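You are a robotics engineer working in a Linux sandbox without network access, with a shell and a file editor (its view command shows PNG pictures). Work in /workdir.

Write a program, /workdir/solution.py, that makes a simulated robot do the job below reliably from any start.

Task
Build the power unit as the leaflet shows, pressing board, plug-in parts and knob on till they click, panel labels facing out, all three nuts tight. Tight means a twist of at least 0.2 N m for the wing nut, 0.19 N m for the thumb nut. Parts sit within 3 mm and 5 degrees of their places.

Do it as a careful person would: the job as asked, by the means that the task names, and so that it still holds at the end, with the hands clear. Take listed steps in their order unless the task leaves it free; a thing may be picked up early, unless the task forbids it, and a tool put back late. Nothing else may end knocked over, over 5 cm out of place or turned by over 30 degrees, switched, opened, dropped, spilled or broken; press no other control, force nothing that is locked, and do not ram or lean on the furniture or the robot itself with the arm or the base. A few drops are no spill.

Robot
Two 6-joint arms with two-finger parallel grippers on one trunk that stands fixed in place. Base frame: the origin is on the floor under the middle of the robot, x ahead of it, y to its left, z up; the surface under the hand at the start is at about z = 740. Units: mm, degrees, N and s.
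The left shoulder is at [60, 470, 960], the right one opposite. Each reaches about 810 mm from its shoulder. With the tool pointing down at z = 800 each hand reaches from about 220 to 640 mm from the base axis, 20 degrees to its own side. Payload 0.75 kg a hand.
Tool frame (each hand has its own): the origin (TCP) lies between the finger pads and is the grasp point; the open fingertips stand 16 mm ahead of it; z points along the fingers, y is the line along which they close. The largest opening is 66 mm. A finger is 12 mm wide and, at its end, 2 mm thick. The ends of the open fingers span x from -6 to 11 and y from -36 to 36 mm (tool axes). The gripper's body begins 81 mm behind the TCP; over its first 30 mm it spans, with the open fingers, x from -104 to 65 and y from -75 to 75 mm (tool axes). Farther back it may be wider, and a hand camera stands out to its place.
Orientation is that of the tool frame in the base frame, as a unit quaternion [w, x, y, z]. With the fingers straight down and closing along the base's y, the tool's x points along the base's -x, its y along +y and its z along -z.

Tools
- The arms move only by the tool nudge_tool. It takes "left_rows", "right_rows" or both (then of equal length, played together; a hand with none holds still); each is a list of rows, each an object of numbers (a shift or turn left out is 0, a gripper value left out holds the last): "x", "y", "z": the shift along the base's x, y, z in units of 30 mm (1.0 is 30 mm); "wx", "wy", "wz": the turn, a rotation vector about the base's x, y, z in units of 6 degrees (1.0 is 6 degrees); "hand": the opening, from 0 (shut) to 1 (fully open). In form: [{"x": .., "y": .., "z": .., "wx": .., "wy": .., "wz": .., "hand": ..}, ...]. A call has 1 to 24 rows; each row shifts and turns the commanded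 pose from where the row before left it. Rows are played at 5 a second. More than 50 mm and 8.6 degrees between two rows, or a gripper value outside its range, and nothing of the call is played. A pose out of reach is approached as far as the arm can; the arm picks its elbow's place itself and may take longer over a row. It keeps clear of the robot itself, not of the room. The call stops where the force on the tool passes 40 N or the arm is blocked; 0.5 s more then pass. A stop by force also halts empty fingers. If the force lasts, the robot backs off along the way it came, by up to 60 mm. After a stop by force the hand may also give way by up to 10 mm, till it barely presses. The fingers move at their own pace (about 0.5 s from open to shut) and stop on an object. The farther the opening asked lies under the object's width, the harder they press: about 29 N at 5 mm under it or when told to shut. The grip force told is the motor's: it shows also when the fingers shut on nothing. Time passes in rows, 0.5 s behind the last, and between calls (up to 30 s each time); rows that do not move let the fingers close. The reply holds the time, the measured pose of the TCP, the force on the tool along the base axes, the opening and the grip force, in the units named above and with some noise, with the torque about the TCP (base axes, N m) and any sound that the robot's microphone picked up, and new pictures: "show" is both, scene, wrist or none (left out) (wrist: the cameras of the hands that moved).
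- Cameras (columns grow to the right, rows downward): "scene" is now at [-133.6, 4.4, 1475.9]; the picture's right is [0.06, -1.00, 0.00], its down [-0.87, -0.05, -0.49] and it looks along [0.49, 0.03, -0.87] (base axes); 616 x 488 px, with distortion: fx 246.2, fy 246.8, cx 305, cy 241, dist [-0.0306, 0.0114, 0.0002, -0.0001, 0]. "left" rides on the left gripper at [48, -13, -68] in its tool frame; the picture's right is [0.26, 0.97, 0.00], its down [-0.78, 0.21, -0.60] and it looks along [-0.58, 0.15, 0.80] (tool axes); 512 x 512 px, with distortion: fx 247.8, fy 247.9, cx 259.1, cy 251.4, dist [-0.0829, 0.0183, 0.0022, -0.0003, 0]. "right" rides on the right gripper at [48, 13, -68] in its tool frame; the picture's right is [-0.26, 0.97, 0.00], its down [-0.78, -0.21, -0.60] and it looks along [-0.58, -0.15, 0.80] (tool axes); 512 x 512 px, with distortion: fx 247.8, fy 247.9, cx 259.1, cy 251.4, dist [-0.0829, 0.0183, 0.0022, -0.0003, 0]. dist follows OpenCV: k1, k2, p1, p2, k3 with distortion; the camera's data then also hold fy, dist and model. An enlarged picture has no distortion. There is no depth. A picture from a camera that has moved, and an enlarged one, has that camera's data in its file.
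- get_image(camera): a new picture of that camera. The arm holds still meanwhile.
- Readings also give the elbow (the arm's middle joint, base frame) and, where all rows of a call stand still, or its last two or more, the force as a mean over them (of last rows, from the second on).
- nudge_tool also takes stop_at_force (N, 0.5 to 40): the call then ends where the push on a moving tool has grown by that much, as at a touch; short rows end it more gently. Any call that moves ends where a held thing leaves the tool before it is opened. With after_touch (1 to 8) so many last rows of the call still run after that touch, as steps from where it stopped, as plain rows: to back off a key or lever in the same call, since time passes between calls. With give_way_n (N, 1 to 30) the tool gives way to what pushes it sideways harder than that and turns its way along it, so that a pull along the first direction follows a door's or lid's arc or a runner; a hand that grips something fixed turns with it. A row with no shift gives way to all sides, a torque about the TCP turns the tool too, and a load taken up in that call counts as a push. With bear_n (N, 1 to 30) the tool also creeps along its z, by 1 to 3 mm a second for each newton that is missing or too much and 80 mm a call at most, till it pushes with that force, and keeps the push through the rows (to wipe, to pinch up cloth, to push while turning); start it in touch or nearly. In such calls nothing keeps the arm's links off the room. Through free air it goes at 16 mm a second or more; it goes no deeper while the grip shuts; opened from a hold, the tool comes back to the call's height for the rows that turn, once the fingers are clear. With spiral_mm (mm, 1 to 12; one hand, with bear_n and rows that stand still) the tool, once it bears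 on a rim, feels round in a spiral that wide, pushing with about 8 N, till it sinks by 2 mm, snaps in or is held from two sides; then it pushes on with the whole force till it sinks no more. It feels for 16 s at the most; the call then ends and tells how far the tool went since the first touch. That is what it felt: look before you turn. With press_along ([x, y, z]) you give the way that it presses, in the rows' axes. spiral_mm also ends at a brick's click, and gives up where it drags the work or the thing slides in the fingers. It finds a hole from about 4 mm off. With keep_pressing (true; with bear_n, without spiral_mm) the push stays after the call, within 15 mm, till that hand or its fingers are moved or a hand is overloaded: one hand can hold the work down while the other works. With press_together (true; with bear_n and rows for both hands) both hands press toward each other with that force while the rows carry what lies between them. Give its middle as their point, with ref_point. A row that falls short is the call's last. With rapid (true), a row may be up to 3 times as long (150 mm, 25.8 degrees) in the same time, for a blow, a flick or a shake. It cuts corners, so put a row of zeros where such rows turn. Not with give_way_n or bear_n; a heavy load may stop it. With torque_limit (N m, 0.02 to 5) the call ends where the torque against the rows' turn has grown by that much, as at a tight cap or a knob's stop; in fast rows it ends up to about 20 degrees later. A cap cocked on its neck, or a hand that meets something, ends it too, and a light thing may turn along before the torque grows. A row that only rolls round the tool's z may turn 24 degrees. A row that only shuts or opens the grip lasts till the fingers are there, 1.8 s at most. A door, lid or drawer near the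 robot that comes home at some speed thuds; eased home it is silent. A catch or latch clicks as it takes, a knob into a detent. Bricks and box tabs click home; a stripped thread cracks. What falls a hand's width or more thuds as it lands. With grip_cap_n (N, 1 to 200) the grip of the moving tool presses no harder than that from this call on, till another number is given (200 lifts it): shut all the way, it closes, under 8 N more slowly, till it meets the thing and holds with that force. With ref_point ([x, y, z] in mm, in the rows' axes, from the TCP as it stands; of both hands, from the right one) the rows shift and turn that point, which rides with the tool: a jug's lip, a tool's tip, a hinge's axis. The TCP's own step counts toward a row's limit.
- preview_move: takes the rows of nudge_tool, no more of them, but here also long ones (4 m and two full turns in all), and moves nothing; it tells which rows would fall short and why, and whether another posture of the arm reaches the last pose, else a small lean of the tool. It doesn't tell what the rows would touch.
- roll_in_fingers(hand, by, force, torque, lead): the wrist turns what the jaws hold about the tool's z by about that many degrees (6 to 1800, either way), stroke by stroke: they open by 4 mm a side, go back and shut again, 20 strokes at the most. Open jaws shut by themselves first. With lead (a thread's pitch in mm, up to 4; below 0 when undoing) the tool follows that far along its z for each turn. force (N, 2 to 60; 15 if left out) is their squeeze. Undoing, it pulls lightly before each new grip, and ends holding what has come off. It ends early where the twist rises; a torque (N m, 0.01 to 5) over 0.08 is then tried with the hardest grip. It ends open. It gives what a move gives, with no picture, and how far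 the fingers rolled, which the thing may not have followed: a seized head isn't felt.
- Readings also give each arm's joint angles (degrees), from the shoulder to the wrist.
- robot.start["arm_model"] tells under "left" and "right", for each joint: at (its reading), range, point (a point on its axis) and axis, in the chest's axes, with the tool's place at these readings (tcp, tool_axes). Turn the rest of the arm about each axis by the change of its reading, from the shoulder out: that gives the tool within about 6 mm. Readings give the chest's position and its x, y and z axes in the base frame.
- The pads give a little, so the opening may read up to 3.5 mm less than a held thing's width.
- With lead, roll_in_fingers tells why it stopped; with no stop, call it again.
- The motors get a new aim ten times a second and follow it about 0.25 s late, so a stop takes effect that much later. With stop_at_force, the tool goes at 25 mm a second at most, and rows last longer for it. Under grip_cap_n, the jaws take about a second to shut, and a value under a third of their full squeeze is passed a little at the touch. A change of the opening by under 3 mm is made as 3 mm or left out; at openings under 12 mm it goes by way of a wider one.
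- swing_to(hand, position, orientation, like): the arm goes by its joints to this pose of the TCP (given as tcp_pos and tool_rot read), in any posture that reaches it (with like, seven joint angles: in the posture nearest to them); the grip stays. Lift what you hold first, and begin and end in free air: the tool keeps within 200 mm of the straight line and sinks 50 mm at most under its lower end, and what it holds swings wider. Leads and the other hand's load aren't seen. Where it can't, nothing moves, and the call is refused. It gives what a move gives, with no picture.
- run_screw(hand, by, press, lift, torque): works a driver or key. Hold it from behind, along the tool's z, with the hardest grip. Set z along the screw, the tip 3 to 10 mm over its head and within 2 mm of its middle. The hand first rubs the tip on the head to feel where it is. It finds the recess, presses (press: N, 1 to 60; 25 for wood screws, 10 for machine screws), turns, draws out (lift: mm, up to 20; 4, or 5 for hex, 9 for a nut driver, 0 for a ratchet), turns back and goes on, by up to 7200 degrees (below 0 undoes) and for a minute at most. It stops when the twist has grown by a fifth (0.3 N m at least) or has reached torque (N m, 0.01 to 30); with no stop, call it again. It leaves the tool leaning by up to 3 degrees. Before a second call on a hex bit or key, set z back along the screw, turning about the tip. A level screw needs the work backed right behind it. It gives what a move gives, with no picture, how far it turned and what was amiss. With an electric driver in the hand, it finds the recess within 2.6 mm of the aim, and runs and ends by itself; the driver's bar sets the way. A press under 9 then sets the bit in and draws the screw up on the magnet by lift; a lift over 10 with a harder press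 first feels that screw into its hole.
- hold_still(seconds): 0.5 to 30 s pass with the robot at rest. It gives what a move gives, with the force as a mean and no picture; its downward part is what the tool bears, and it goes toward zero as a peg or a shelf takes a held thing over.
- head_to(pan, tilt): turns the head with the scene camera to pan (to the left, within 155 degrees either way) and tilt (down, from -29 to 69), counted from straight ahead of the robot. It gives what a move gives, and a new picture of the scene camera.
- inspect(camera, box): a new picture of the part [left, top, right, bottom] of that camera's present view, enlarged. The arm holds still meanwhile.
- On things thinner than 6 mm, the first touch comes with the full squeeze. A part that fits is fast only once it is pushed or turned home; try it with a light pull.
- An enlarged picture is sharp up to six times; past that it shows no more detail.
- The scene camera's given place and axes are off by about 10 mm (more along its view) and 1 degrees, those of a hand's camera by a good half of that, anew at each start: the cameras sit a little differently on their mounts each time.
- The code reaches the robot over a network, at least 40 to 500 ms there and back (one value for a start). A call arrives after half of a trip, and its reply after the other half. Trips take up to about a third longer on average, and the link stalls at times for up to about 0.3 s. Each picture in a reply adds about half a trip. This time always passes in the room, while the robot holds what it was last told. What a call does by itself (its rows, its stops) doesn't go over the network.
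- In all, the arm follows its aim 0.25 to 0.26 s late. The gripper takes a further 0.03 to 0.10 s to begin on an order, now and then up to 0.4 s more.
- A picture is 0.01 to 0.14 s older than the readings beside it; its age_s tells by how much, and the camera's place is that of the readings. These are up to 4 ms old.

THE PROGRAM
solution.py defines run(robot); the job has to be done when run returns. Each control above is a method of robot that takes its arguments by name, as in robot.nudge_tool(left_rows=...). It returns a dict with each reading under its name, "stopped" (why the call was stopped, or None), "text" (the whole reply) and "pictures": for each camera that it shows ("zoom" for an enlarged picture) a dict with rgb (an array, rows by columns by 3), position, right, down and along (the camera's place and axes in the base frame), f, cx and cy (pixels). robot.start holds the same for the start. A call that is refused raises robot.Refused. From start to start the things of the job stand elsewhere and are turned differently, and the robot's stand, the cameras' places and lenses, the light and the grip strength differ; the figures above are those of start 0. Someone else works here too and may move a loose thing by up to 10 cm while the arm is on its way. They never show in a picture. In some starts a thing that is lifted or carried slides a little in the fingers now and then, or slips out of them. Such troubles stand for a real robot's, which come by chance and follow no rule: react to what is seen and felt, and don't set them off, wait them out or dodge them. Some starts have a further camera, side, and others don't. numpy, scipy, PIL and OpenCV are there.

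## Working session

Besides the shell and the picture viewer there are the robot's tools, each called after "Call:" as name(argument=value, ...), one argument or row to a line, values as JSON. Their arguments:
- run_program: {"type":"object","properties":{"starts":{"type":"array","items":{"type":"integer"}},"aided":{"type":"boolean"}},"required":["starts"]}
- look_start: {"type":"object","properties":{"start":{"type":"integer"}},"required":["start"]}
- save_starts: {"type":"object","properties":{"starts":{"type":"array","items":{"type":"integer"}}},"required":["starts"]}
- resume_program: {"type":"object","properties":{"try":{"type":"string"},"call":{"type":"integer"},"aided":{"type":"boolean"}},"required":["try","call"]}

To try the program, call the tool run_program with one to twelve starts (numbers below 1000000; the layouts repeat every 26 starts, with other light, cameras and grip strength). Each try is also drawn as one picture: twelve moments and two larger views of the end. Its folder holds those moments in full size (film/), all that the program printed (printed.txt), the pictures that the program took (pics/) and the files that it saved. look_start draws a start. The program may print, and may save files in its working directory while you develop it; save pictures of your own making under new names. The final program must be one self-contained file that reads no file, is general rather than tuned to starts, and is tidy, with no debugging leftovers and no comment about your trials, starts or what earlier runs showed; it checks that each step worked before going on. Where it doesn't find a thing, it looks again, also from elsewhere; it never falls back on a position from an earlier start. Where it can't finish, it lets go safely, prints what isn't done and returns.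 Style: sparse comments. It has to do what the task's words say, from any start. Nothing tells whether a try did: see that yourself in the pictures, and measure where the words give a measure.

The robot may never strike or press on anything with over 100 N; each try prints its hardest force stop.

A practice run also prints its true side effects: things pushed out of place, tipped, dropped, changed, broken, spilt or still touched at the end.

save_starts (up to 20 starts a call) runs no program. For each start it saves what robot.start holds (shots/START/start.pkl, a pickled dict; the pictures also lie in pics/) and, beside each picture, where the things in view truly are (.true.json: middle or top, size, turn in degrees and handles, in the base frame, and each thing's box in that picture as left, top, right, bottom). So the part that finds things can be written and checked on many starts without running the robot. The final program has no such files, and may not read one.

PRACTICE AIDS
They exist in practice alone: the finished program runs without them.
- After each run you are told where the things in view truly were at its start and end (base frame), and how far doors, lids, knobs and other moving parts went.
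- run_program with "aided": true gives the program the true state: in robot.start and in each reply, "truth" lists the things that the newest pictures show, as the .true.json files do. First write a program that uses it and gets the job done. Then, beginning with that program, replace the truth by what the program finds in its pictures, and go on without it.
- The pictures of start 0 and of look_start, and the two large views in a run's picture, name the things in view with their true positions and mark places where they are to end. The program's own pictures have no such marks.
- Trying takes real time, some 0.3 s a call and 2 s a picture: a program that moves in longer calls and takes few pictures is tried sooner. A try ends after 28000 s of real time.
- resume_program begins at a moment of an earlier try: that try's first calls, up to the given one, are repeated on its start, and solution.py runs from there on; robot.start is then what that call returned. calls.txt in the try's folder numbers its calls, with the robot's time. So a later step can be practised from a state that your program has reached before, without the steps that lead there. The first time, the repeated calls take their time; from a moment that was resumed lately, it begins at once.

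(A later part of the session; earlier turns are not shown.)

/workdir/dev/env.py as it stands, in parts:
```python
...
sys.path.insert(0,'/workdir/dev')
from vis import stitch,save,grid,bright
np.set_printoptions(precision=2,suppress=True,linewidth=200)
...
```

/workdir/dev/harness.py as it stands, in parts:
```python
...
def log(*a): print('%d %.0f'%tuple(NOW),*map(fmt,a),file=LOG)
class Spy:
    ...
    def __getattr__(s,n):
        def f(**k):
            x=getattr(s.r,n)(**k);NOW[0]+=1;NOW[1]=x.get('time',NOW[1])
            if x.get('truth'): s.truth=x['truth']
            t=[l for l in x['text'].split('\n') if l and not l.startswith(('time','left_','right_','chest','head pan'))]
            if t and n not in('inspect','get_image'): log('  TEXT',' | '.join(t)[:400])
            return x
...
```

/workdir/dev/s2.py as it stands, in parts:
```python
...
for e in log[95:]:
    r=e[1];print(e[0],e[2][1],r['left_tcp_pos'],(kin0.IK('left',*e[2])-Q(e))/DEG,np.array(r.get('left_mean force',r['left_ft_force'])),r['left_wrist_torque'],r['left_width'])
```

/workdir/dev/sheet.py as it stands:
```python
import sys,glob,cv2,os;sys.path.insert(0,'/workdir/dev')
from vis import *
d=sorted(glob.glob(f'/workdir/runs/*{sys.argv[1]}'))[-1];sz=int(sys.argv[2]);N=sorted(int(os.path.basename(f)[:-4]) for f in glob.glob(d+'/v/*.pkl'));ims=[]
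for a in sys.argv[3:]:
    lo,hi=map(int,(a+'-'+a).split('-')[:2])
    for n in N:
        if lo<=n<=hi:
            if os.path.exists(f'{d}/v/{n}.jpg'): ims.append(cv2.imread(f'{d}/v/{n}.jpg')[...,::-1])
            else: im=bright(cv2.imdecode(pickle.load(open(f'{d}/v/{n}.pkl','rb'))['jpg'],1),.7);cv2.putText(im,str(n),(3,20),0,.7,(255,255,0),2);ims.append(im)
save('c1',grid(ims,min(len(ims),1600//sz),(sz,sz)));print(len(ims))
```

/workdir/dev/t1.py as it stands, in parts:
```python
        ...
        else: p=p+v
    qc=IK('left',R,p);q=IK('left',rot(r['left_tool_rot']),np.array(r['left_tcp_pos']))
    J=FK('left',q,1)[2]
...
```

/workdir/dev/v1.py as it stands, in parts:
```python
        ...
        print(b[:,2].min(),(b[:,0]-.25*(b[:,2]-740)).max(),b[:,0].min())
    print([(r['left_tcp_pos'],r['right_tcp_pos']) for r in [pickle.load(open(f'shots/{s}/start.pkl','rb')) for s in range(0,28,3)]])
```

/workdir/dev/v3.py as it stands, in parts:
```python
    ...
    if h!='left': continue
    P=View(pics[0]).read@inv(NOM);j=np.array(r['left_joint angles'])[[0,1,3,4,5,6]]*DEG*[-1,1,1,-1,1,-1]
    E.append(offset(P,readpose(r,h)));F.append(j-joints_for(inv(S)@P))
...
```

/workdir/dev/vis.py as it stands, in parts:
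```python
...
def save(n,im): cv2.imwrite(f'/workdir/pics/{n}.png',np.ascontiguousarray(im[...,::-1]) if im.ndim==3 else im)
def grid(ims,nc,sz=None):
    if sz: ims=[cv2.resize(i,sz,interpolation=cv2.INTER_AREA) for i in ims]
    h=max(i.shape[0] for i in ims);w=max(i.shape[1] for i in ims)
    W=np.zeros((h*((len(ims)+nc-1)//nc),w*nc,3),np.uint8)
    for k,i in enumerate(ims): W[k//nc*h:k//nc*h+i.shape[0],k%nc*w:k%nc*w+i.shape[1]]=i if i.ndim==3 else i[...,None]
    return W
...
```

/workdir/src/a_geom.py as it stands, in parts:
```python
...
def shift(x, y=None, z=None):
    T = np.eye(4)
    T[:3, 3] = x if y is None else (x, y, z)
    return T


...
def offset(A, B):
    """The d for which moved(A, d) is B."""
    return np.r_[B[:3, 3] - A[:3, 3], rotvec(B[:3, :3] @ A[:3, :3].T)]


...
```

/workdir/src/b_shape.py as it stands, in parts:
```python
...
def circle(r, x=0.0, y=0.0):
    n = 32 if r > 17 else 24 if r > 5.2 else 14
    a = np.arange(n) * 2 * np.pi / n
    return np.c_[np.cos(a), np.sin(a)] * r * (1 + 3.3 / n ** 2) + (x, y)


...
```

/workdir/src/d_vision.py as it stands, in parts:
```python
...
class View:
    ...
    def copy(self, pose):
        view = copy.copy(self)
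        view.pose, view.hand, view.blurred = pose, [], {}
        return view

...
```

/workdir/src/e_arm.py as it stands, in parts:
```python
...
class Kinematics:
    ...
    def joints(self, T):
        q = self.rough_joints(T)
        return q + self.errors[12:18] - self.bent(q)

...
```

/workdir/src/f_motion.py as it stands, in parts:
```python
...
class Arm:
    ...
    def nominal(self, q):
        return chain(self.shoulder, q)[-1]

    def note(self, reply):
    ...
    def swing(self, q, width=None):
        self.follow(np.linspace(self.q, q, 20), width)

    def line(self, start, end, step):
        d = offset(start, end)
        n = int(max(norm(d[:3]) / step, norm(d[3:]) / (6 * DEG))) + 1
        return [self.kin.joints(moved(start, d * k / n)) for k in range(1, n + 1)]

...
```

```bash
cd /workdir && sed -E 's/-0\.0/0/g; s/\b0\.([0-9])/.\1/g; s/\.00 / /' runs/020_start18/log.txt | cut -d' ' -f1,3- | awk '/== transformer/{p=1} /== fuse/{p=0} /== front/{p=1} /== thumb/{p=0} !(p && /sink/)' | cut -c1-330
```

```text
1   TEXT right joints allow a turn about the tool's z of: [170.0, -170.0]
1 == seat .16
2   TEXT left joints allow a turn about the tool's z of: [170.0, -170.0]
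3 sight .82 [-1.7 .2 -2.4 0 .1 -1.3]
4   TEXT left joints allow a turn about the tool's z of: [150.0, -160.0]
5   TEXT left joints allow a turn about the tool's z of: [30.0, -90.0]
6   TEXT left joints allow a turn about the tool's z of: [30.0, -90.0]
6 at [-.2 -.2 -.1 -.1 .1 -.2]
7   TEXT left joints allow a turn about the tool's z of: [30.0, -90.0]
7 grip 18.20 32.60 [-.6 .6 0 .1 .2 .2]
8   TEXT left joints allow a turn about the tool's z of: [170.0, -180.0]
8 up 18.20
9   TEXT left joints allow a turn about the tool's z of: [130.0, -210.0]
10 held .81 [.9 .2 -.1 -.1 -.1 -.2] 18.20
11 host .67 340 [-1.2 .9 -2.4 0 .2 .0]
12   TEXT left joints allow a turn about the tool's z of: [130.0, -210.0]
13   TEXT left joints allow a turn about the tool's z of: [130.0, -210.0]
14   TEXT left joints allow a turn about the tool's z of: [130.0, -210.0]
15   TEXT left joints allow a turn about the tool's z of: [130.0, -210.0]
16   TEXT left joints allow a turn about the tool's z of: [140.0, -210.0]
17   TEXT left joints allow a turn about the tool's z of: [140.0, -210.0]
18   TEXT left joints allow a turn about the tool's z of: [130.0, -210.0]
19   TEXT left joints allow a turn about the tool's z of: [140.0, -210.0]
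19 at [1.7 .3 65.4 -.2 -.3 -.1]
20 held .81 [0 0 .0 0 0 -.2] 18.20
21 host .74 321 [-.1 -.2 .1 .0 0 .0]
22   TEXT left joints allow a turn about the tool's z of: [140.0, -210.0]
23   TEXT left joints allow a turn about the tool's z of: [130.0, -210.0]
24   TEXT left joints allow a turn about the tool's z of: [130.0, -210.0]
25   TEXT left joints allow a turn about the tool's z of: [130.0, -210.0]
26   TEXT left joints allow a turn about the tool's z of: [130.0, -210.0]
27   TEXT left joints allow a turn about the tool's z of: [130.0, -210.0]
28   TEXT left joints allow a turn about the tool's z of: [130.0, -210.0]
29   TEXT left joints allow a turn about the tool's z of: [130.0, -210.0]
29 at [-1.5 -.4 54.9 -.1 .4 -.1]
30   TEXT left joints allow a turn about the tool's z of: [130.0, -210.0]
30   sink 54 [.3 -1.0 54.4 -.2 -.1 -.1] [.9 -.7 2.1]
31   TEXT left joints allow a turn about the tool's z of: [130.0, -210.0]
31   sink 52 [.7 -1.0 53.8 -.3 -.2 -.1] [1.6 -.9 2.6]
32   TEXT left joints allow a turn about the tool's z of: [130.0, -210.0]
32   sink 50 [.7 -.5 52.2 -.2 -.1 -.1] [-.7 -.1 5.5]
33   TEXT left joints allow a turn about the tool's z of: [130.0, -210.0]
33   sink 48 [1.0 -.2 51.1 -.2 -.2 0] [2.0 -1.5 2.9]
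34   TEXT left joints allow a turn about the tool's z of: [130.0, -210.0]
34   sink 36 [.6 -.3 37.0 -.3 -.2 0] [1.9 -1.0 2.9]
35   TEXT left joints allow a turn about the tool's z of: [130.0, -210.0]
35   sink 24 [.5 -.1 24.7 -.2 0 0] [.2 -.7 3.7]
36   TEXT left joints allow a turn about the tool's z of: [130.0, -210.0]
36   sink 12 [.4 .5 13.1 0 .0 -.1] [.0 .5 2.7]
37   TEXT left joints allow a turn about the tool's z of: [130.0, -210.0]
37   sink 6 [.3 .4 7.0 0 .1 -.1] [2.0 .5 2.3]
38   TEXT left joints allow a turn about the tool's z of: [130.0, -210.0]
38   sink 4 [.3 .2 5.3 0 .1 -.1] [-.2 1.3 2.9]
39   TEXT left joints allow a turn about the tool's z of: [130.0, -210.0]
39   sink 2 [.6 .4 2.9 0 .0 0] [.9 -.4 3.5]
40   TEXT left joints allow a turn about the tool's z of: [130.0, -210.0]
40   sink 0 [1.0 .3 1.6 -.1 -.1 -.1] [1.2 -.8 3.7]
41   TEXT left joints allow a turn about the tool's z of: [130.0, -210.0]
41   sink -2 [.9 .3 .3 0 0 -.1] [.3 -.4 5.2]
42   TEXT left joints allow a turn about the tool's z of: [130.0, -210.0]
42   sink -4 [1.0 .2 -.2 0 -.1 -.1] [-1.7 .6 7.7]
43   TEXT left joints allow a turn about the tool's z of: [130.0, -210.0]
44   TEXT left joints allow a turn about the tool's z of: [130.0, -210.0]
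44 open [1.0 0 -.2 -.1 -.1 -.1]
45   TEXT left joints allow a turn about the tool's z of: [130.0, -210.0]
46 check .77 [.8 -.1 0 .0 .1 1.5]
46 == board 1.19
47   TEXT left joints allow a turn about the tool's z of: [130.0, -210.0]
48   TEXT left joints allow a turn about the tool's z of: [130.0, -220.0]
49 sight .85 [-1.5 0 -2.3 -.4 .0 -.1]
50   TEXT left joints allow a turn about the tool's z of: [120.0, -220.0]
51   TEXT left joints allow a turn about the tool's z of: [120.0, -220.0]
52   TEXT left joints allow a turn about the tool's z of: [120.0, -220.0]
53   TEXT left joints allow a turn about the tool's z of: [120.0, -220.0]
54   TEXT left joints allow a turn about the tool's z of: [120.0, -220.0]
55   TEXT left joints allow a turn about the tool's z of: [120.0, -220.0]
56   TEXT left joints allow a turn about the tool's z of: [120.0, -220.0]
57   TEXT left joints allow a turn about the tool's z of: [120.0, -220.0]
58   TEXT left joints allow a turn about the tool's z of: [120.0, -220.0]
58 at [-.6 1.3 -.6 .3 .3 -.4]
59   TEXT left joints allow a turn about the tool's z of: [120.0, -220.0]
59 grip 21.20 33.10 [.2 1.2 -.2 .1 .3 -.5]
60   TEXT left joints allow a turn about the tool's z of: [120.0, -220.0]
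60 up 21.20
61   TEXT left joints allow a turn about the tool's z of: [100.0, -240.0]
62 held .84 [-.8 .3 0 -.1 .0 .2] 21.20
63 host  0 [.0 .0 .0 .0 .0 .0]
64   TEXT left joints allow a turn about the tool's z of: [90.0, -250.0]
65   TEXT left joints allow a turn about the tool's z of: [90.0, -250.0]
65 at [0 0 20.5 0 -.1 .4]
66 held .84 [0 0 -.1 .0 -.1 .0] 21.20
67 host .81 177 [-.3 -.1 .4 0 -.2 .2]
68   TEXT left joints allow a turn about the tool's z of: [90.0, -250.0]
69   TEXT left joints allow a turn about the tool's z of: [90.0, -250.0]
70   TEXT left joints allow a turn about the tool's z of: [90.0, -250.0]
71   TEXT left joints allow a turn about the tool's z of: [100.0, -250.0]
72   TEXT left joints allow a turn about the tool's z of: [90.0, -250.0]
73   TEXT left joints allow a turn about the tool's z of: [90.0, -250.0]
74   TEXT left joints allow a turn about the tool's z of: [90.0, -250.0]
75   TEXT left joints allow a turn about the tool's z of: [90.0, -250.0]
75 at [.5 -1.0 14.0 0 -.2 0]
76   TEXT left joints allow a turn about the tool's z of: [90.0, -250.0]
76   sink 10 [-.7 -2.0 9.7 -.2 .1 -.5] [-5.4 2.5 2.7]
77   TEXT left joints allow a turn about the tool's z of: [90.0, -250.0]
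77   sink 8 [.2 -2.6 9.0 -.4 -.1 -.5] [-2.7 1.2 2.8]
78   TEXT left joints allow a turn about the tool's z of: [90.0, -250.0]
78   sink 6 [.7 -2.6 8.8 -.4 -.3 -.5] [2.5 -.1 3.4]
79   TEXT left joints allow a turn about the tool's z of: [90.0, -250.0]
79   sink 4 [1.1 -2.7 8.5 -.4 -.4 -.6] [-1.5 -.1 6.9]
80   TEXT left joints allow a turn about the tool's z of: [90.0, -250.0]
80   sink 2 [2.1 -2.4 8.0 -.5 -.7 -.8] [-2.4 2.0 9.8]
81   TEXT left joints allow a turn about the tool's z of: [90.0, -250.0]
81   push 5 [1.3 -1.7 5.1 -.3 -.7 -1.3] [-4.1 1.3 10.9] 21.60
82   TEXT left joints allow a turn about the tool's z of: [90.0, -250.0]
82   push 10 [1.4 -1.9 4.4 -.2 -.7 -1.4] [-.5 1.1 15.4] 21.60
83   TEXT left joints allow a turn about the tool's z of: [90.0, -250.0]
83   push 15 [1.3 -1.8 4.3 -.1 -.8 -1.6] [1.3 -.6 18.8] 21.60
84   TEXT left joints allow a turn about the tool's z of: [90.0, -250.0]
84   push 20 [1.3 -1.8 4.2 -.1 -.8 -1.6] [7.2 -3.4 21.3] 21.60
85   TEXT left joints allow a turn about the tool's z of: [90.0, -250.0]
85   push 25 [1.1 -1.4 3.5 0 -.8 -1.7] [6.6 -3.6 25.9] 21.60
86   TEXT left joints allow a turn about the tool's z of: [90.0, -250.0]
86   push 30 [1.2 -1.5 3.2 -.1 -.8 -1.6] [9.3 -4.7 28.8] 21.90
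87   TEXT left joints allow a turn about the tool's z of: [90.0, -250.0]
88   TEXT left joints allow a turn about the tool's z of: [90.0, -250.0]
88 open [1.0 -1.2 4.6 .1 -.6 -1.7]
89   TEXT left joints allow a turn about the tool's z of: [90.0, -250.0]
90 check .85 [1.2 -1.3 5.3 1.2 -3.3 -1.6]
90 == transformer .03
91   TEXT left joints allow a turn about the tool's z of: [180.0, -170.0]
92 sight .46 [-.9 .5 -1.4 .1 -.1 1.2]
93   TEXT left joints allow a turn about the tool's z of: [180.0, -170.0]
94   TEXT left joints allow a turn about the tool's z of: [180.0, -170.0]
95   TEXT left joints allow a turn about the tool's z of: [180.0, -170.0]
96   TEXT left joints allow a turn about the tool's z of: [180.0, -170.0]
96 at [.4 -.1 .6 .1 0 -.3]
97   TEXT left joints allow a turn about the tool's z of: [180.0, -170.0]
97 grip 52.70 32.70 [1.2 -.7 .6 .0 -.4 -.5]
98   TEXT left joints allow a turn about the tool's z of: [180.0, -170.0]
98 up 52.70
99   TEXT left joints allow a turn about the tool's z of: [120.0, -220.0]
100 held .43 [1.3 .4 -2.2 .4 2.1 -.3] 52.70
101 host .59 284 [.8 0 -.6 -.1 .3 -.2]
102   TEXT left joints allow a turn about the tool's z of: [120.0, -230.0]
103   TEXT left joints allow a turn about the tool's z of: [120.0, -230.0]
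104   TEXT left joints allow a turn about the tool's z of: [120.0, -230.0]
104 at [-.6 .1 22.5 .1 .2 -.4]
105 held .42 [-1.9 .2 1.9 -.5 -2.6 -.7] 52.40
106 host .57 311 [0 .2 .2 .1 -.2 .0]
107   TEXT left joints allow a turn about the tool's z of: [120.0, -220.0]
108   TEXT left joints allow a turn about the tool's z of: [120.0, -220.0]
109   TEXT left joints allow a turn about the tool's z of: [120.0, -220.0]
110   TEXT left joints allow a turn about the tool's z of: [120.0, -220.0]
111   TEXT left joints allow a turn about the tool's z of: [120.0, -220.0]
112   TEXT left joints allow a turn about the tool's z of: [120.0, -220.0]
113   TEXT left joints allow a turn about the tool's z of: [120.0, -220.0]
114   TEXT left joints allow a turn about the tool's z of: [120.0, -220.0]
114 at [2.1 -.4 15.3 -.1 -.3 .1]
115   TEXT left joints allow a turn about the tool's z of: [120.0, -220.0]
116   TEXT left joints allow a turn about the tool's z of: [120.0, -220.0]
117   TEXT left joints allow a turn about the tool's z of: [120.0, -220.0]
118   TEXT left joints allow a turn about the tool's z of: [120.0, -220.0]
119   TEXT left joints allow a turn about the tool's z of: [120.0, -220.0]
120   TEXT left joints allow a turn about the tool's z of: [120.0, -220.0]
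121   TEXT left joints allow a turn about the tool's z of: [120.0, -220.0]
122   TEXT left joints allow a turn about the tool's z of: [120.0, -220.0]
123   TEXT left joints allow a turn about the tool's z of: [120.0, -220.0]
124   TEXT left joints allow a turn about the tool's z of: [120.0, -220.0]
125   TEXT left joints allow a turn about the tool's z of: [120.0, -220.0]
125 open [-.3 .8 -.2 .1 -.1 .1]
126   TEXT left joints allow a turn about the tool's z of: [120.0, -220.0]
127 check .47 [.0 .4 .3 -.9 .2 1.0]
127 == disc 1.00
128   TEXT left joints allow a turn about the tool's z of: [50.0, -20.0]
129 sight .94 [-1.2 .1 -.4 -.5 .3 4.0]
130   TEXT left joints allow a turn about the tool's z of: [50.0, -20.0]
131   TEXT left joints allow a turn about the tool's z of: [40.0, -10.0]
132   TEXT left joints allow a turn about the tool's z of: [40.0, -10.0]
132 at [-.4 -.1 -.8 -.2 -.1 .1]
133   TEXT left joints allow a turn about the tool's z of: [50.0, -20.0]
133 grip 44.60 33.10 [-1.3 -.3 .2 -.4 -.2 -.4]
134   TEXT left joints allow a turn about the tool's z of: [60.0, -30.0]
134 up 44.60
135   TEXT left joints allow a turn about the tool's z of: [240.0, -100.0]
136   TEXT left joints allow a turn about the tool's z of: [150.0, -190.0]
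137 held .82 [1.4 .0 -.9 .5 .5 .8] 44.60
138 host .52 316 [.3 -.1 -.1 .1 .2 .1]
139   TEXT left joints allow a turn about the tool's z of: [150.0, -190.0]
140   TEXT left joints allow a turn about the tool's z of: [150.0, -190.0]
140 at [.4 .2 31.0 -.1 -.3 .1]
141 held .82 [.0 0 0 .1 0 .1] 44.60
142 host .46 331 [.0 .0 .0 .0 .0 .0]
143   TEXT left joints allow a turn about the tool's z of: [150.0, -190.0]
144   TEXT left joints allow a turn about the tool's z of: [150.0, -190.0]
145   TEXT left joints allow a turn about the tool's z of: [150.0, -190.0]
145 at [.5 -.3 23.7 0 .1 0]
146   TEXT left joints allow a turn about the tool's z of: [150.0, -190.0]
147   TEXT left joints allow a turn about the tool's z of: [150.0, -190.0]
148   TEXT left joints allow a turn about the tool's z of: [150.0, -190.0]
149   TEXT left joints allow a turn about the tool's z of: [150.0, -190.0]
150   TEXT left joints allow a turn about the tool's z of: [150.0, -190.0]
151   TEXT left joints allow a turn about the tool's z of: [150.0, -190.0]
152   TEXT left joints allow a turn about the tool's z of: [150.0, -190.0]
153   TEXT left joints allow a turn about the tool's z of: [150.0, -190.0]
154   TEXT left joints allow a turn about the tool's z of: [150.0, -190.0]
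155   TEXT left joints allow a turn about the tool's z of: [160.0, -190.0]
156   TEXT left joints allow a turn about the tool's z of: [160.0, -190.0]
157   TEXT left joints allow a turn about the tool's z of: [160.0, -190.0]
157 open [1.1 1.3 .1 .1 -.5 -.2]
158   TEXT left joints allow a turn about the tool's z of: [150.0, -190.0]
159 check .92 [-.1 -.1 -.1 -.1 -.3 -.2]
159 == fuse .33
160   TEXT left joints allow a turn about the tool's z of: [150.0, -190.0]
161 sight .91 [-1.4 .3 -1.1 .3 -.4 -.2]
162   TEXT left joints allow a turn about the tool's z of: [150.0, -190.0]
163   TEXT left joints allow a turn about the tool's z of: [150.0, -190.0]
164   TEXT left joints allow a turn about the tool's z of: [150.0, -190.0]
165   TEXT left joints allow a turn about the tool's z of: [150.0, -190.0]
166   TEXT left joints allow a turn about the tool's z of: [150.0, -190.0]
167   TEXT left joints allow a turn about the tool's z of: [150.0, -190.0]
168   TEXT left joints allow a turn about the tool's z of: [150.0, -190.0]
169   TEXT left joints allow a turn about the tool's z of: [150.0, -190.0]
169 at [-.1 1.0 -1.0 .3 -.1 -.3]
170   TEXT left joints allow a turn about the tool's z of: [150.0, -190.0]
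170 grip 12.70 33.20 [.1 .8 -1.4 .2 -.2 -.3]
171   TEXT left joints allow a turn about the tool's z of: [150.0, -190.0]
171 up 12.70
172   TEXT left joints allow a turn about the tool's z of: [120.0, -220.0]
173 held .65 [0 .2 .0 1.0 -.1 .0] 12.70
174 host .51 386 [-.5 -.6 .2 -.1 -.1 -.1]
175   TEXT left joints allow a turn about the tool's z of: [120.0, -220.0]
176   TEXT left joints allow a turn about the tool's z of: [120.0, -220.0]
176 at [-.6 -.5 20.3 0 -.1 .1]
177 held .67 [-.1 -.1 .1 .5 -.2 .0] 12.70
178 host .49 369 [.0 .0 .0 .0 .0 .0]
179   TEXT left joints allow a turn about the tool's z of: [120.0, -220.0]
180   TEXT left joints allow a turn about the tool's z of: [120.0, -220.0]
181   TEXT left joints allow a turn about the tool's z of: [120.0, -220.0]
182   TEXT left joints allow a turn about the tool's z of: [120.0, -220.0]
183   TEXT left joints allow a turn about the tool's z of: [120.0, -220.0]
184   TEXT left joints allow a turn about the tool's z of: [120.0, -220.0]
185   TEXT left joints allow a turn about the tool's z of: [120.0, -220.0]
186   TEXT left joints allow a turn about the tool's z of: [120.0, -220.0]
186 at [-.7 0 11.5 -.1 .0 .0]
187   TEXT left joints allow a turn about the tool's z of: [120.0, -220.0]
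187   sink 10 [-1.9 -.1 9.2 -.1 .4 .1] [-3.2 1.2 2.4]
188   TEXT left joints allow a turn about the tool's z of: [120.0, -220.0]
188   sink 8 [-1.0 .8 7.9 0 .3 .1] [-3.4 2.8 2.7]
189   TEXT left joints allow a turn about the tool's z of: [120.0, -220.0]
189   sink 6 [-.7 .3 7.5 -.1 .2 .1] [.0 .1 4.1]
190   TEXT left joints allow a turn about the tool's z of: [120.0, -220.0]
190   sink 4 [-.3 .1 6.9 -.1 .1 .1] [-1.0 1.0 5.2]
191   TEXT left joints allow a turn about the tool's z of: [120.0, -220.0]
191   sink 2 [-.3 -.1 6.3 -.2 .0 .1] [-4.0 2.0 7.3]
192   TEXT left joints allow a turn about the tool's z of: [120.0, -220.0]
192   sink 0 [.2 -.6 5.9 -.2 -.1 .1] [-1.4 .9 9.0]
193   TEXT left joints allow a turn about the tool's z of: [120.0, -220.0]
193   push 5 [.0 -.4 2.6 -.1 0 .3] [-1.0 .2 10.3] 12.70
194   TEXT left joints allow a turn about the tool's z of: [120.0, -220.0] | heard: snap
194   push 10 [-.4 .0 .4 0 .1 .3] [4.8 -1.6 15.4] 12.70
195   TEXT left joints allow a turn about the tool's z of: [120.0, -220.0]
195   push 15 [-.6 .3 -.2 .0 .2 .2] [6.1 -3.8 20.4] 12.70
196   TEXT left joints allow a turn about the tool's z of: [120.0, -220.0]
196   push 20 [-.8 .4 -.5 .0 .2 .1] [-.3 -.2 21.2] 12.70
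197   TEXT left joints allow a turn about the tool's z of: [120.0, -220.0]
197   push 25 [-.7 .3 -1.4 0 .1 .1] [9.8 -6.5 24.6] 12.70
198   TEXT left joints allow a turn about the tool's z of: [120.0, -220.0]
198   push 30 [-1.0 1.9 -5.7 .0 .2 .1] [11.5 -8.3 24.6] 12.70
199   TEXT left joints allow a turn about the tool's z of: [120.0, -220.0] | heard: snap
200   TEXT left joints allow a turn about the tool's z of: [120.0, -220.0]
200 open [-3.5 3.3 -7.5 .2 .6 .6]
201   TEXT left joints allow a turn about the tool's z of: [120.0, -220.0]
202 check .85 [-1.2 1.2 .9 1.4 .7 -.1]
202 == front panel .06
203   TEXT left joints allow a turn about the tool's z of: [70.0, -270.0]
204 sight .60 [-2.3 -4.8 .4 .1 .7 .2]
205   TEXT left joints allow a turn about the tool's z of: [70.0, -270.0]
206   TEXT left joints allow a turn about the tool's z of: [70.0, -270.0]
207   TEXT left joints allow a turn about the tool's z of: [70.0, -270.0]
208   TEXT left joints allow a turn about the tool's z of: [70.0, -270.0]
209   TEXT left joints allow a turn about the tool's z of: [70.0, -270.0]
210   TEXT left joints allow a turn about the tool's z of: [70.0, -270.0]
211   TEXT left joints allow a turn about the tool's z of: [70.0, -270.0]
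211 at [0 -.5 .6 .0 .1 .1]
212   TEXT left joints allow a turn about the tool's z of: [70.0, -270.0]
212 grip 1.60 32.90 [-.6 -1.0 .2 .0 .2 -.1]
213   TEXT left joints allow a turn about the tool's z of: [70.0, -270.0]
213 up 1.60
214   TEXT left joints allow a turn about the tool's z of: [120.0, -220.0]
215 held .65 [-.1 -.4 -.5 -.2 2.3 -.5] 1.60
216 host .79 425 [-.9 .7 .4 .1 .1 -.1]
217   TEXT left joints allow a turn about the tool's z of: [120.0, -230.0]
218   TEXT left joints allow a turn about the tool's z of: [120.0, -230.0]
219   TEXT left joints allow a turn about the tool's z of: [120.0, -220.0]
219 at [0 .4 72.9 .1 .1 .3]
220 held .65 [.6 0 -.2 0 .7 -.1] 1.60
221 host .77 425 [-.3 -.2 .3 .0 .1 0]
222   TEXT left joints allow a turn about the tool's z of: [120.0, -230.0]
223   TEXT left joints allow a turn about the tool's z of: [120.0, -230.0]
224   TEXT left joints allow a turn about the tool's z of: [120.0, -230.0]
225   TEXT left joints allow a turn about the tool's z of: [120.0, -230.0]
226   TEXT left joints allow a turn about the tool's z of: [120.0, -230.0]
227   TEXT left joints allow a turn about the tool's z of: [120.0, -230.0]
228   TEXT left joints allow a turn about the tool's z of: [120.0, -220.0]
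229   TEXT left joints allow a turn about the tool's z of: [120.0, -230.0]
229 at [1.2 -2.7 65.0 -.4 -.3 .3]
230   TEXT left joints allow a turn about the tool's z of: [120.0, -230.0]
231   TEXT left joints allow a turn about the tool's z of: [120.0, -230.0]
232   TEXT left joints allow a turn about the tool's z of: [120.0, -230.0]
233   TEXT left joints allow a turn about the tool's z of: [120.0, -230.0]
234   TEXT left joints allow a turn about the tool's z of: [120.0, -230.0]
235   TEXT left joints allow a turn about the tool's z of: [120.0, -230.0]
236   TEXT left joints allow a turn about the tool's z of: [120.0, -230.0]
236 open [7.8 15.9 55.3 .1 -.4 1.3]
237   TEXT left joints allow a turn about the tool's z of: [120.0, -230.0]
238 check .94 [.1 -.7 7.4 5.9 .4 -.1]
238 == lid .06
239   TEXT left joints allow a turn about the tool's z of: [240.0, -110.0]
240   TEXT left joints allow a turn about the tool's z of: [250.0, -90.0]
241 sight .99 [-2.6 .6 -2.9 0 .4 .3]
242   TEXT left joints allow a turn about the tool's z of: [260.0, -90.0]
243   TEXT left joints allow a turn about the tool's z of: [260.0, -90.0]
244   TEXT left joints allow a turn about the tool's z of: [260.0, -90.0]
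245   TEXT left joints allow a turn about the tool's z of: [250.0, -90.0]
246   TEXT left joints allow a turn about the tool's z of: [250.0, -90.0]
246 at [.0 -.2 -.5 .1 -.3 .1]
247   TEXT left joints allow a turn about the tool's z of: [250.0, -90.0]
247 grip 12.70 33.10 [-.1 -.4 -.7 .0 -.3 .0]
248   TEXT left joints allow a turn about the tool's z of: [250.0, -90.0]
248 up 12.70
249   TEXT left joints allow a turn about the tool's z of: [140.0, -200.0]
250   TEXT left joints allow a turn about the tool's z of: [110.0, -230.0]
251 held .97 [.0 .1 0 .4 -.2 0] 12.70
252 host  0 [.0 .0 .0 .0 .0 .0]
253   TEXT left joints allow a turn about the tool's z of: [120.0, -230.0]
254   TEXT left joints allow a turn about the tool's z of: [120.0, -230.0]
254 at [.1 .5 28.1 0 -.1 -.1]
255 held .97 [0 .0 0 0 0 0] 12.70
256 host  0 [.0 .0 .0 .0 .0 .0]
257   TEXT left joints allow a turn about the tool's z of: [120.0, -230.0]
258   TEXT left joints allow a turn about the tool's z of: [120.0, -230.0]
259   TEXT left joints allow a turn about the tool's z of: [110.0, -230.0]
260   TEXT left joints allow a turn about the tool's z of: [120.0, -230.0]
261   TEXT left joints allow a turn about the tool's z of: [120.0, -230.0]
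262   TEXT left joints allow a turn about the tool's z of: [110.0, -230.0]
263   TEXT left joints allow a turn about the tool's z of: [110.0, -230.0]
264   TEXT left joints allow a turn about the tool's z of: [120.0, -230.0]
265   TEXT left joints allow a turn about the tool's z of: [120.0, -230.0]
265 at [.2 -1.3 17.6 0 .2 -.2]
266   TEXT left joints allow a turn about the tool's z of: [120.0, -230.0]
267   TEXT left joints allow a turn about the tool's z of: [120.0, -230.0]
268   TEXT left joints allow a turn about the tool's z of: [120.0, -230.0]
269   TEXT left joints allow a turn about the tool's z of: [120.0, -230.0]
270   TEXT left joints allow a turn about the tool's z of: [120.0, -230.0]
271   TEXT left joints allow a turn about the tool's z of: [120.0, -230.0]
272   TEXT left joints allow a turn about the tool's z of: [120.0, -230.0]
273   TEXT left joints allow a turn about the tool's z of: [120.0, -230.0]
274   TEXT left joints allow a turn about the tool's z of: [120.0, -230.0]
275   TEXT left joints allow a turn about the tool's z of: [120.0, -230.0]
276   TEXT left joints allow a turn about the tool's z of: [120.0, -230.0]
277   TEXT left joints allow a turn about the tool's z of: [120.0, -230.0]
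277 open [0 .2 -1.0 .2 .2 -.2]
278   TEXT left joints allow a turn about the tool's z of: [110.0, -230.0]
279 check .98 [.9 -.7 .2 -.1 -.3 -.1]
279 == thumb nut .37
280   TEXT left joints allow a turn about the tool's z of: [190.0, -150.0]
281 sight .70 [-.9 .6 -2.3 .1 .4 -2.2]
282   TEXT left joints allow a turn about the tool's z of: [190.0, -160.0]
283   TEXT left joints allow a turn about the tool's z of: [190.0, -160.0]
284   TEXT left joints allow a turn about the tool's z of: [190.0, -150.0]
285   TEXT left joints allow a turn about the tool's z of: [190.0, -150.0]
286   TEXT left joints allow a turn about the tool's z of: [190.0, -160.0]
287   TEXT left joints allow a turn about the tool's z of: [190.0, -160.0]
288   TEXT left joints allow a turn about the tool's z of: [190.0, -160.0]
289   TEXT left joints allow a turn about the tool's z of: [190.0, -160.0]
290   TEXT left joints allow a turn about the tool's z of: [190.0, -160.0]
290 at [1.2 .9 -.5 -.1 .2 .1]
291   TEXT left joints allow a turn about the tool's z of: [190.0, -160.0]
291 grip 23.20 33.30 [1.2 1.3 -.8 .3 .2 0]
292   TEXT left joints allow a turn about the tool's z of: [190.0, -150.0]
292 up 23.20
293   TEXT left joints allow a turn about the tool's z of: [160.0, -180.0]
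294 held .56 [.3 2.0 -.1 -.3 -.6 .3] 23.20
295 host .75 75 [1.1 -.1 -.5 0 -.3 -.2]
296   TEXT left joints allow a turn about the tool's z of: [160.0, -180.0]
297   TEXT left joints allow a turn about the tool's z of: [160.0, -180.0]
298   TEXT left joints allow a turn about the tool's z of: [160.0, -180.0]
299   TEXT left joints allow a turn about the tool's z of: [160.0, -180.0]
300   TEXT left joints allow a turn about the tool's z of: [160.0, -180.0]
301   TEXT left joints allow a turn about the tool's z of: [160.0, -180.0]
302   TEXT left joints allow a turn about the tool's z of: [160.0, -180.0]
303   TEXT left joints allow a turn about the tool's z of: [160.0, -180.0]
303 at [-1.6 .2 24.2 .2 .6 -.2]
304 held .53 [0 .0 0 0 -.1 .1] 23.20
305 host .75 77 [.0 -.1 .3 .1 .1 .0]
306   TEXT left joints allow a turn about the tool's z of: [160.0, -180.0]
307   TEXT left joints allow a turn about the tool's z of: [160.0, -180.0]
308   TEXT left joints allow a turn about the tool's z of: [160.0, -180.0]
309   TEXT left joints allow a turn about the tool's z of: [160.0, -180.0]
310   TEXT left joints allow a turn about the tool's z of: [160.0, -180.0]
310 at [.3 -.1 15.9 -.1 .1 .1]
311   TEXT left joints allow a turn about the tool's z of: [160.0, -180.0]
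311   sink 14 [-.4 -.7 14.8 0 .3 .1] [-1.0 .6 1.6]
312   TEXT left joints allow a turn about the tool's z of: [160.0, -180.0]
312   sink 12 [.4 -.8 12.4 -.1 .1 .1] [3.9 .1 6.7]
313   TEXT left joints allow a turn about the tool's z of: [160.0, -180.0]
313   sink 10 [.4 -.8 12.4 -.1 .1 .1] [2.8 -.7 8.2]
314   TEXT left joints allow a turn about the tool's z of: [160.0, -180.0]
314   sink 8 [.6 -.8 12.2 -.1 .0 .1] [1.3 -.4 10.9]
315   TEXT left joints allow a turn about the tool's z of: [160.0, -180.0]
315   sink 6 [.9 -.8 12.0 -.1 -.1 .1] [2.7 -2.0 15.6]
316   TEXT fingers rolled: 321.0 | strokes: 4
316   roll [-4.3 1.2 3.2 -21.0 9.2 -118.0] [3.9 .4 5.6] 65.50
318   TEXT fingers rolled: 323.0 | strokes: 4
318   roll [-2.0 .5 3.7 -17.1 7.8 -99.1] [8.2 -1.9 -.2] 66.00
320   TEXT fingers rolled: 710.0 | strokes: 6
320   roll [1.1 1.1 5.4 -25.7 12.9 -148.6] [-2.2 .9 -.6] 65.50
322   TEXT left joints allow a turn about the tool's z of: [10.0, -330.0]
323   TEXT left joints allow a turn about the tool's z of: [10.0, -330.0]
323 open [1.1 1.1 5.4 -25.7 12.9 -148.6]
324   TEXT left joints allow a turn about the tool's z of: [10.0, -330.0]
325 check .67 [-2.4 .8 2.1 .0 -.1 -.4]
```

```bash
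cd /workdir && sed -i "s/('time','left_','right_','chest','head pan')/('time','left','right','chest','head pan')/" dev/harness.py && cat > dev/lg.sh <<'EOF'
#!/bin/bash
# lg.sh RUNSUFFIX [grep pattern] : compact log
d=$(ls -d /workdir/runs/*$1 | tail -1)
sed -E 's/-0\.0\b/0/g; s/\b0\.([0-9])/.\1/g' $d/log.txt | cut -d' ' -f1,3- | grep -E "${2:-.}" | cut -c1-250
EOF
chmod +x dev/lg.sh; python3 dev/sheet.py start18 400 3 10 11 62 67 90 92 100 142 173 174 204 215 294 295 317 319 325 251 238
```

```text
20
```

View /workdir/pics/c1.png

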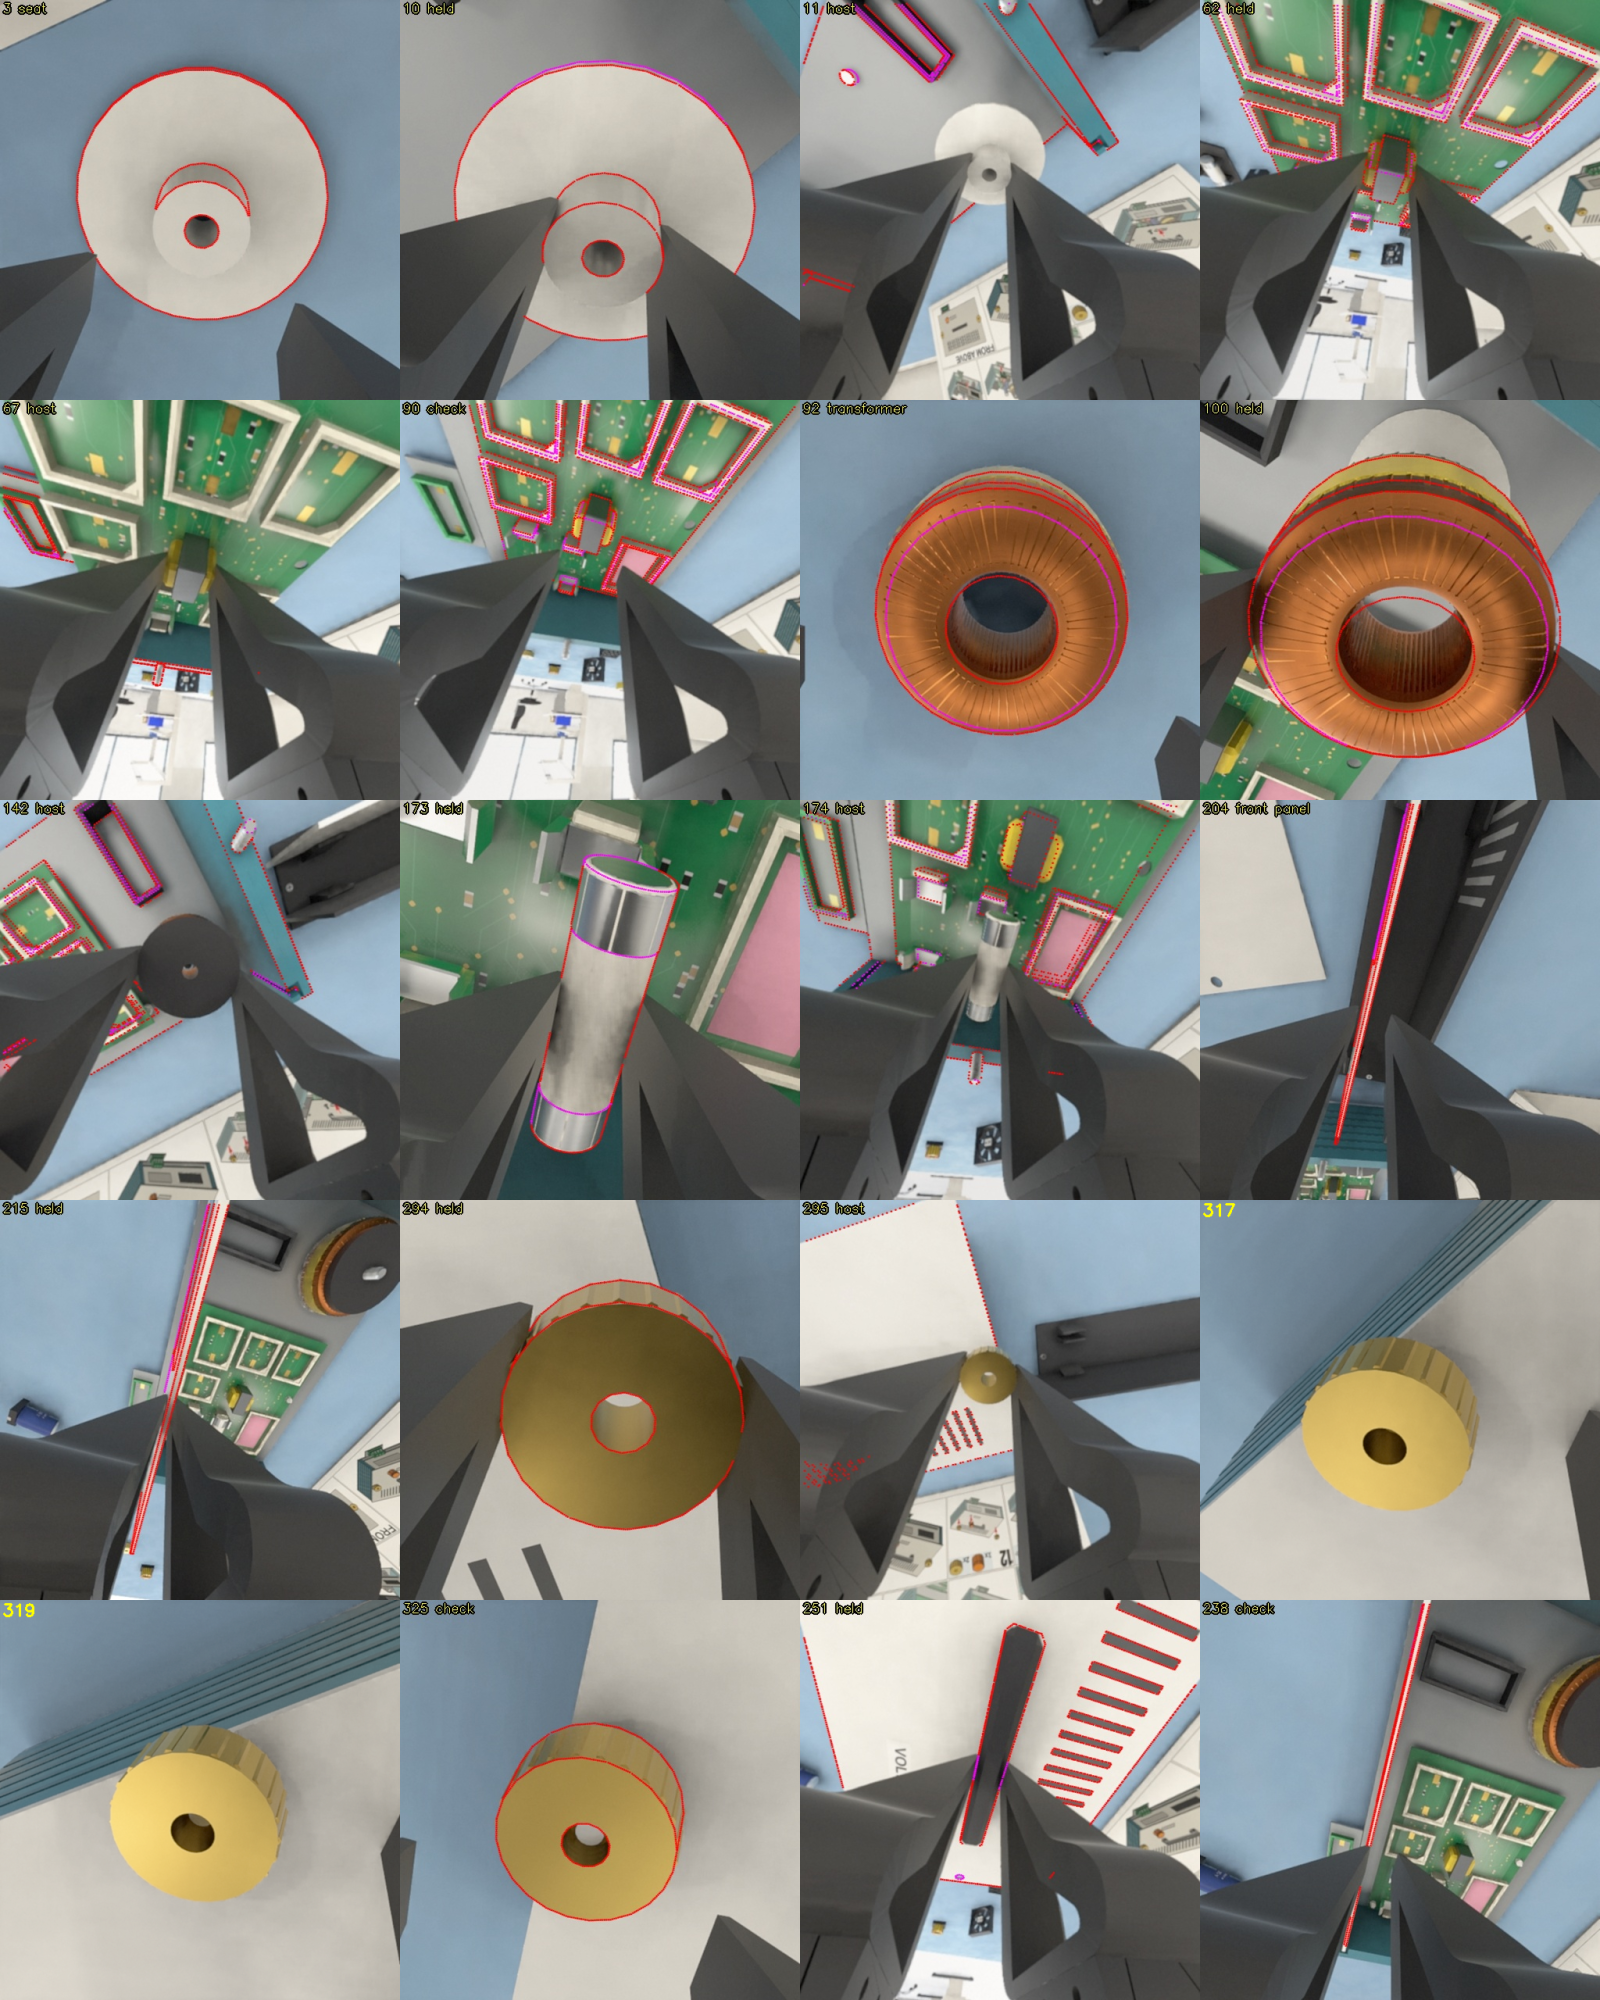

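```bash
cd /workdir && cp solution.py dev/try1.py && cat > solution.py <<'EOF'
exec(open('/workdir/dev/harness.py').read())
def run(robot):
    A={s:Arm(robot,s) for s in SHOULDERS};a=A['left'];A['right'].swing(PARK);rng=np.random.default_rng(0);L=[]
    for P in ((520,250,860),(330,330,860)):
        a.swing(a.kin.joints(shift(*P)@rz(.5)@DOWN));aim=a.aim.copy();a0=aim.copy();d=np.ones(6)
        for i in range(220):
            d=np.where(rng.random(6)<.15,-d,d);d=np.where(abs(aim-a0)>2.2*DEG,-np.sign(aim-a0),d)
            new=aim+d*np.exp(rng.uniform(np.log(.04),np.log(.9),6))*DEG*(i%10!=9)
            st=offset(a.nominal(aim),a.nominal(new))/np.repeat((30,6*DEG),3);aim=new
            r=robot.nudge_tool(left_rows=[dict(zip(("x","y","z","wx","wy","wz"),st.tolist()))]);a.note(r);L.append((aim,a.q,r['time'],r['left_tcp_pos'],r['left_tool_rot'],r['left_joint angles'],r['left_ft_force'],r['left_wrist_torque']))
    pickle.dump(L,open('log.pkl','wb'));log(r.keys())
EOF
```

```text
(no output)
```

Call:
run_program(
  starts=[18],
  aided=true,
)

```text
start 18: the program ran to its end; ended at 390 s after 443 calls; force stops 0; side effects: none; picture: runs/021_start18/film.png
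truly, at the start (base frame, mm): unit chassis middle [485.0, 267.0, 781.0], turned -83.0 degrees; white transformer seat middle [249.0, 358.0, 747.0], turned 154.0 degrees; ring transformer middle [286.0, 263.0, 755.0], turned -88.0 degrees; clamp disc middle [205.0, -28.0, 744.0], turned 129.0 degrees; case fan middle [617.0, -126.0, 765.0], turned 140.0 degrees; white front panel middle [490.0, 555.0, 775.0], turned -90.0 degrees; black rear panel middle [530.0, 555.0, 775.0], turned -90.0 degrees; unit lid middle [332.0, 626.0, 753.0], turned 112.0 degrees; main board middle [491.0, 15.0, 752.0], turned -84.0 degrees; blue capacitor middle [303.0, 119.0, 752.0], turned -13.0 degrees; blue capacitor middle [371.0, 19.0, 752.0], turned -64.0 degrees; yellow choke middle [543.0, -244.0, 751.0], turned -172.0 degrees; red relay middle [304.0, -66.0, 751.0], turned -142.0 degrees; black heat sink middle [600.0, 26.0, 756.0], turned -86.0 degrees; white fuse middle [276.0, 25.0, 755.0], turned -90.0 degrees; white fuse middle [312.0, 25.0, 755.0], turned -90.0 degrees
truly, at the end (base frame, mm): unit chassis middle [485.0, 267.0, 781.0], turned -83.0 degrees; white transformer seat middle [249.0, 358.0, 747.0], turned 154.0 degrees; ring transformer middle [286.0, 263.0, 755.0], turned -88.0 degrees; clamp disc middle [205.0, -28.0, 744.0], turned 129.0 degrees; case fan middle [617.0, -126.0, 765.0], turned 140.0 degrees; white front panel middle [490.0, 555.0, 775.0], turned -90.0 degrees; black rear panel middle [530.0, 555.0, 775.0], turned -90.0 degrees; unit lid middle [332.0, 626.0, 753.0], turned 112.0 degrees; main board middle [491.0, 15.0, 752.0], turned -84.0 degrees; blue capacitor middle [303.0, 119.0, 752.0], turned -13.0 degrees; blue capacitor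 middle [371.0, 19.0, 752.0], turned -64.0 degrees; yellow choke middle [543.0, -244.0, 751.0], turned -172.0 degrees; red relay middle [304.0, -66.0, 751.0], turned -142.0 degrees; black heat sink middle [600.0, 26.0, 756.0], turned -86.0 degrees; white fuse middle [276.0, 25.0, 755.0], turned -90.0 degrees; white fuse middle [312.0, 25.0, 755.0], turned -90.0 degrees
```

```bash
cd /workdir && cat runs/021_start18/log.txt; cat >> dev/vis.py <<'EOF'
def plot(series,title='',sz=(520,330),line=False):
    im=np.full((sz[1],sz[0],3),255,np.uint8);X=np.concatenate([s[0] for s in series]);Y=np.concatenate([s[1] for s in series])
    fx=lambda x:(40+(x-X.min())/(np.ptp(X)+1e-9)*(sz[0]-50));fy=lambda y:(sz[1]-20-(y-Y.min())/(np.ptp(Y)+1e-9)*(sz[1]-40))
    def ticks(v):
        s=10**np.floor(np.log10(np.ptp(v)/3+1e-9));s*=5 if np.ptp(v)/s>20 else 2 if np.ptp(v)/s>9 else 1;return np.arange(np.ceil(v.min()/s),v.max()/s)*s
    for t in ticks(X): cv2.line(im,(int(fx(t)),0),(int(fx(t)),sz[1]),(225,225,225));cv2.putText(im,'%g'%round(t,4),(int(fx(t))-8,sz[1]-4),0,.35,(0,0,0))
    for t in ticks(Y): cv2.line(im,(0,int(fy(t))),(sz[0],int(fy(t))),(225,225,225));cv2.putText(im,'%g'%round(t,4),(0,int(fy(t))),0,.35,(0,0,0))
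    for (x,y),c in zip(series,[(220,0,0),(0,0,220),(0,150,0),(200,120,0),(150,0,150),(0,0,0)]*9):
        p=np.int32(np.c_[fx(np.array(x)),fy(np.array(y))])
        for q in p: cv2.circle(im,tuple(map(int,q)),2,c,-1)
        if line: cv2.polylines(im,[p],False,c)
    cv2.putText(im,title,(60,14),0,.5,(0,0,0));return im
EOF
cat > dev/j1.py <<'EOF'
exec(open('/workdir/dev/env.py').read())
L=pickle.load(open('runs/021_start18/log.pkl','rb'));aim=np.array([l[0] for l in L]).reshape(2,-1,6)/DEG;q=np.array([l[1] for l in L]).reshape(2,-1,6)/DEG
print(L[5][2:],L[6][2])
save('c1',grid([plot([((aim[p,1:,j]-q[p,:-1,j]),np.diff(q[p,:,j])) for p in (0,1)],f'joint {j}: dq vs aim-q') for j in range(6)]+[plot([(np.arange(220),(aim-q)[p,:,j]) for p in (0,1)],f'joint {j}: aim-q',line=True) for j in range(6)],3))
EOF
python3 dev/j1.py
```

```text
0 0 dict_keys(['stopped', 'text', 'time', 'left_tcp_pos', 'left_tool_rot', 'left_ft_force', 'left_mean force', 'left_wrist_torque', 'left_width', 'left_grasp_force', 'left_joint angles', 'left_elbow', 'right_tcp_pos', 'right_tool_rot', 'right_ft_force', 'right_mean force', 'right_wrist_torque', 'right_width', 'right_grasp_force', 'right_joint angles', 'right_elbow', "left joints allow a turn about the tool's z of", 'chest position', 'chest axes', 'head pan, tilt', 'truth', 'pictures'])
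(10.3, [519.5, 251.6, 859.8], [-0.018, -0.262, 0.965, -0.009], [24.6, 37.6, 0.0, 72.4, 2.3, 71.0, 54.2], [-1.4, 0.7, -2.1], [-0.06, 0.05, -0.01]) 11.2Traceback (most recent call last):
  File "/workdir/dev/j1.py", line 4, in <module>
    save('c1',grid([plot([((aim[p,1:,j]-q[p,:-1,j]),np.diff(q[p,:,j])) for p in (0,1)],f'joint {j}: dq vs aim-q') for j in range(6)]+[plot([(np.arange(220),(aim-q)[p,:,j]) for p in (0,1)],f'joint {j}: aim-q',line=True) for j in range(6)],3))
                    ^^^^
NameError: name 'plot' is not defined. Did you mean: 'float'?
```

```bash
cd /workdir && sed -i 's/from vis import stitch,save,grid,bright/from vis import stitch,save,grid,bright,plot/' dev/env.py && python3 dev/j1.py >/dev/null && echo ok
```

```text
ok
```

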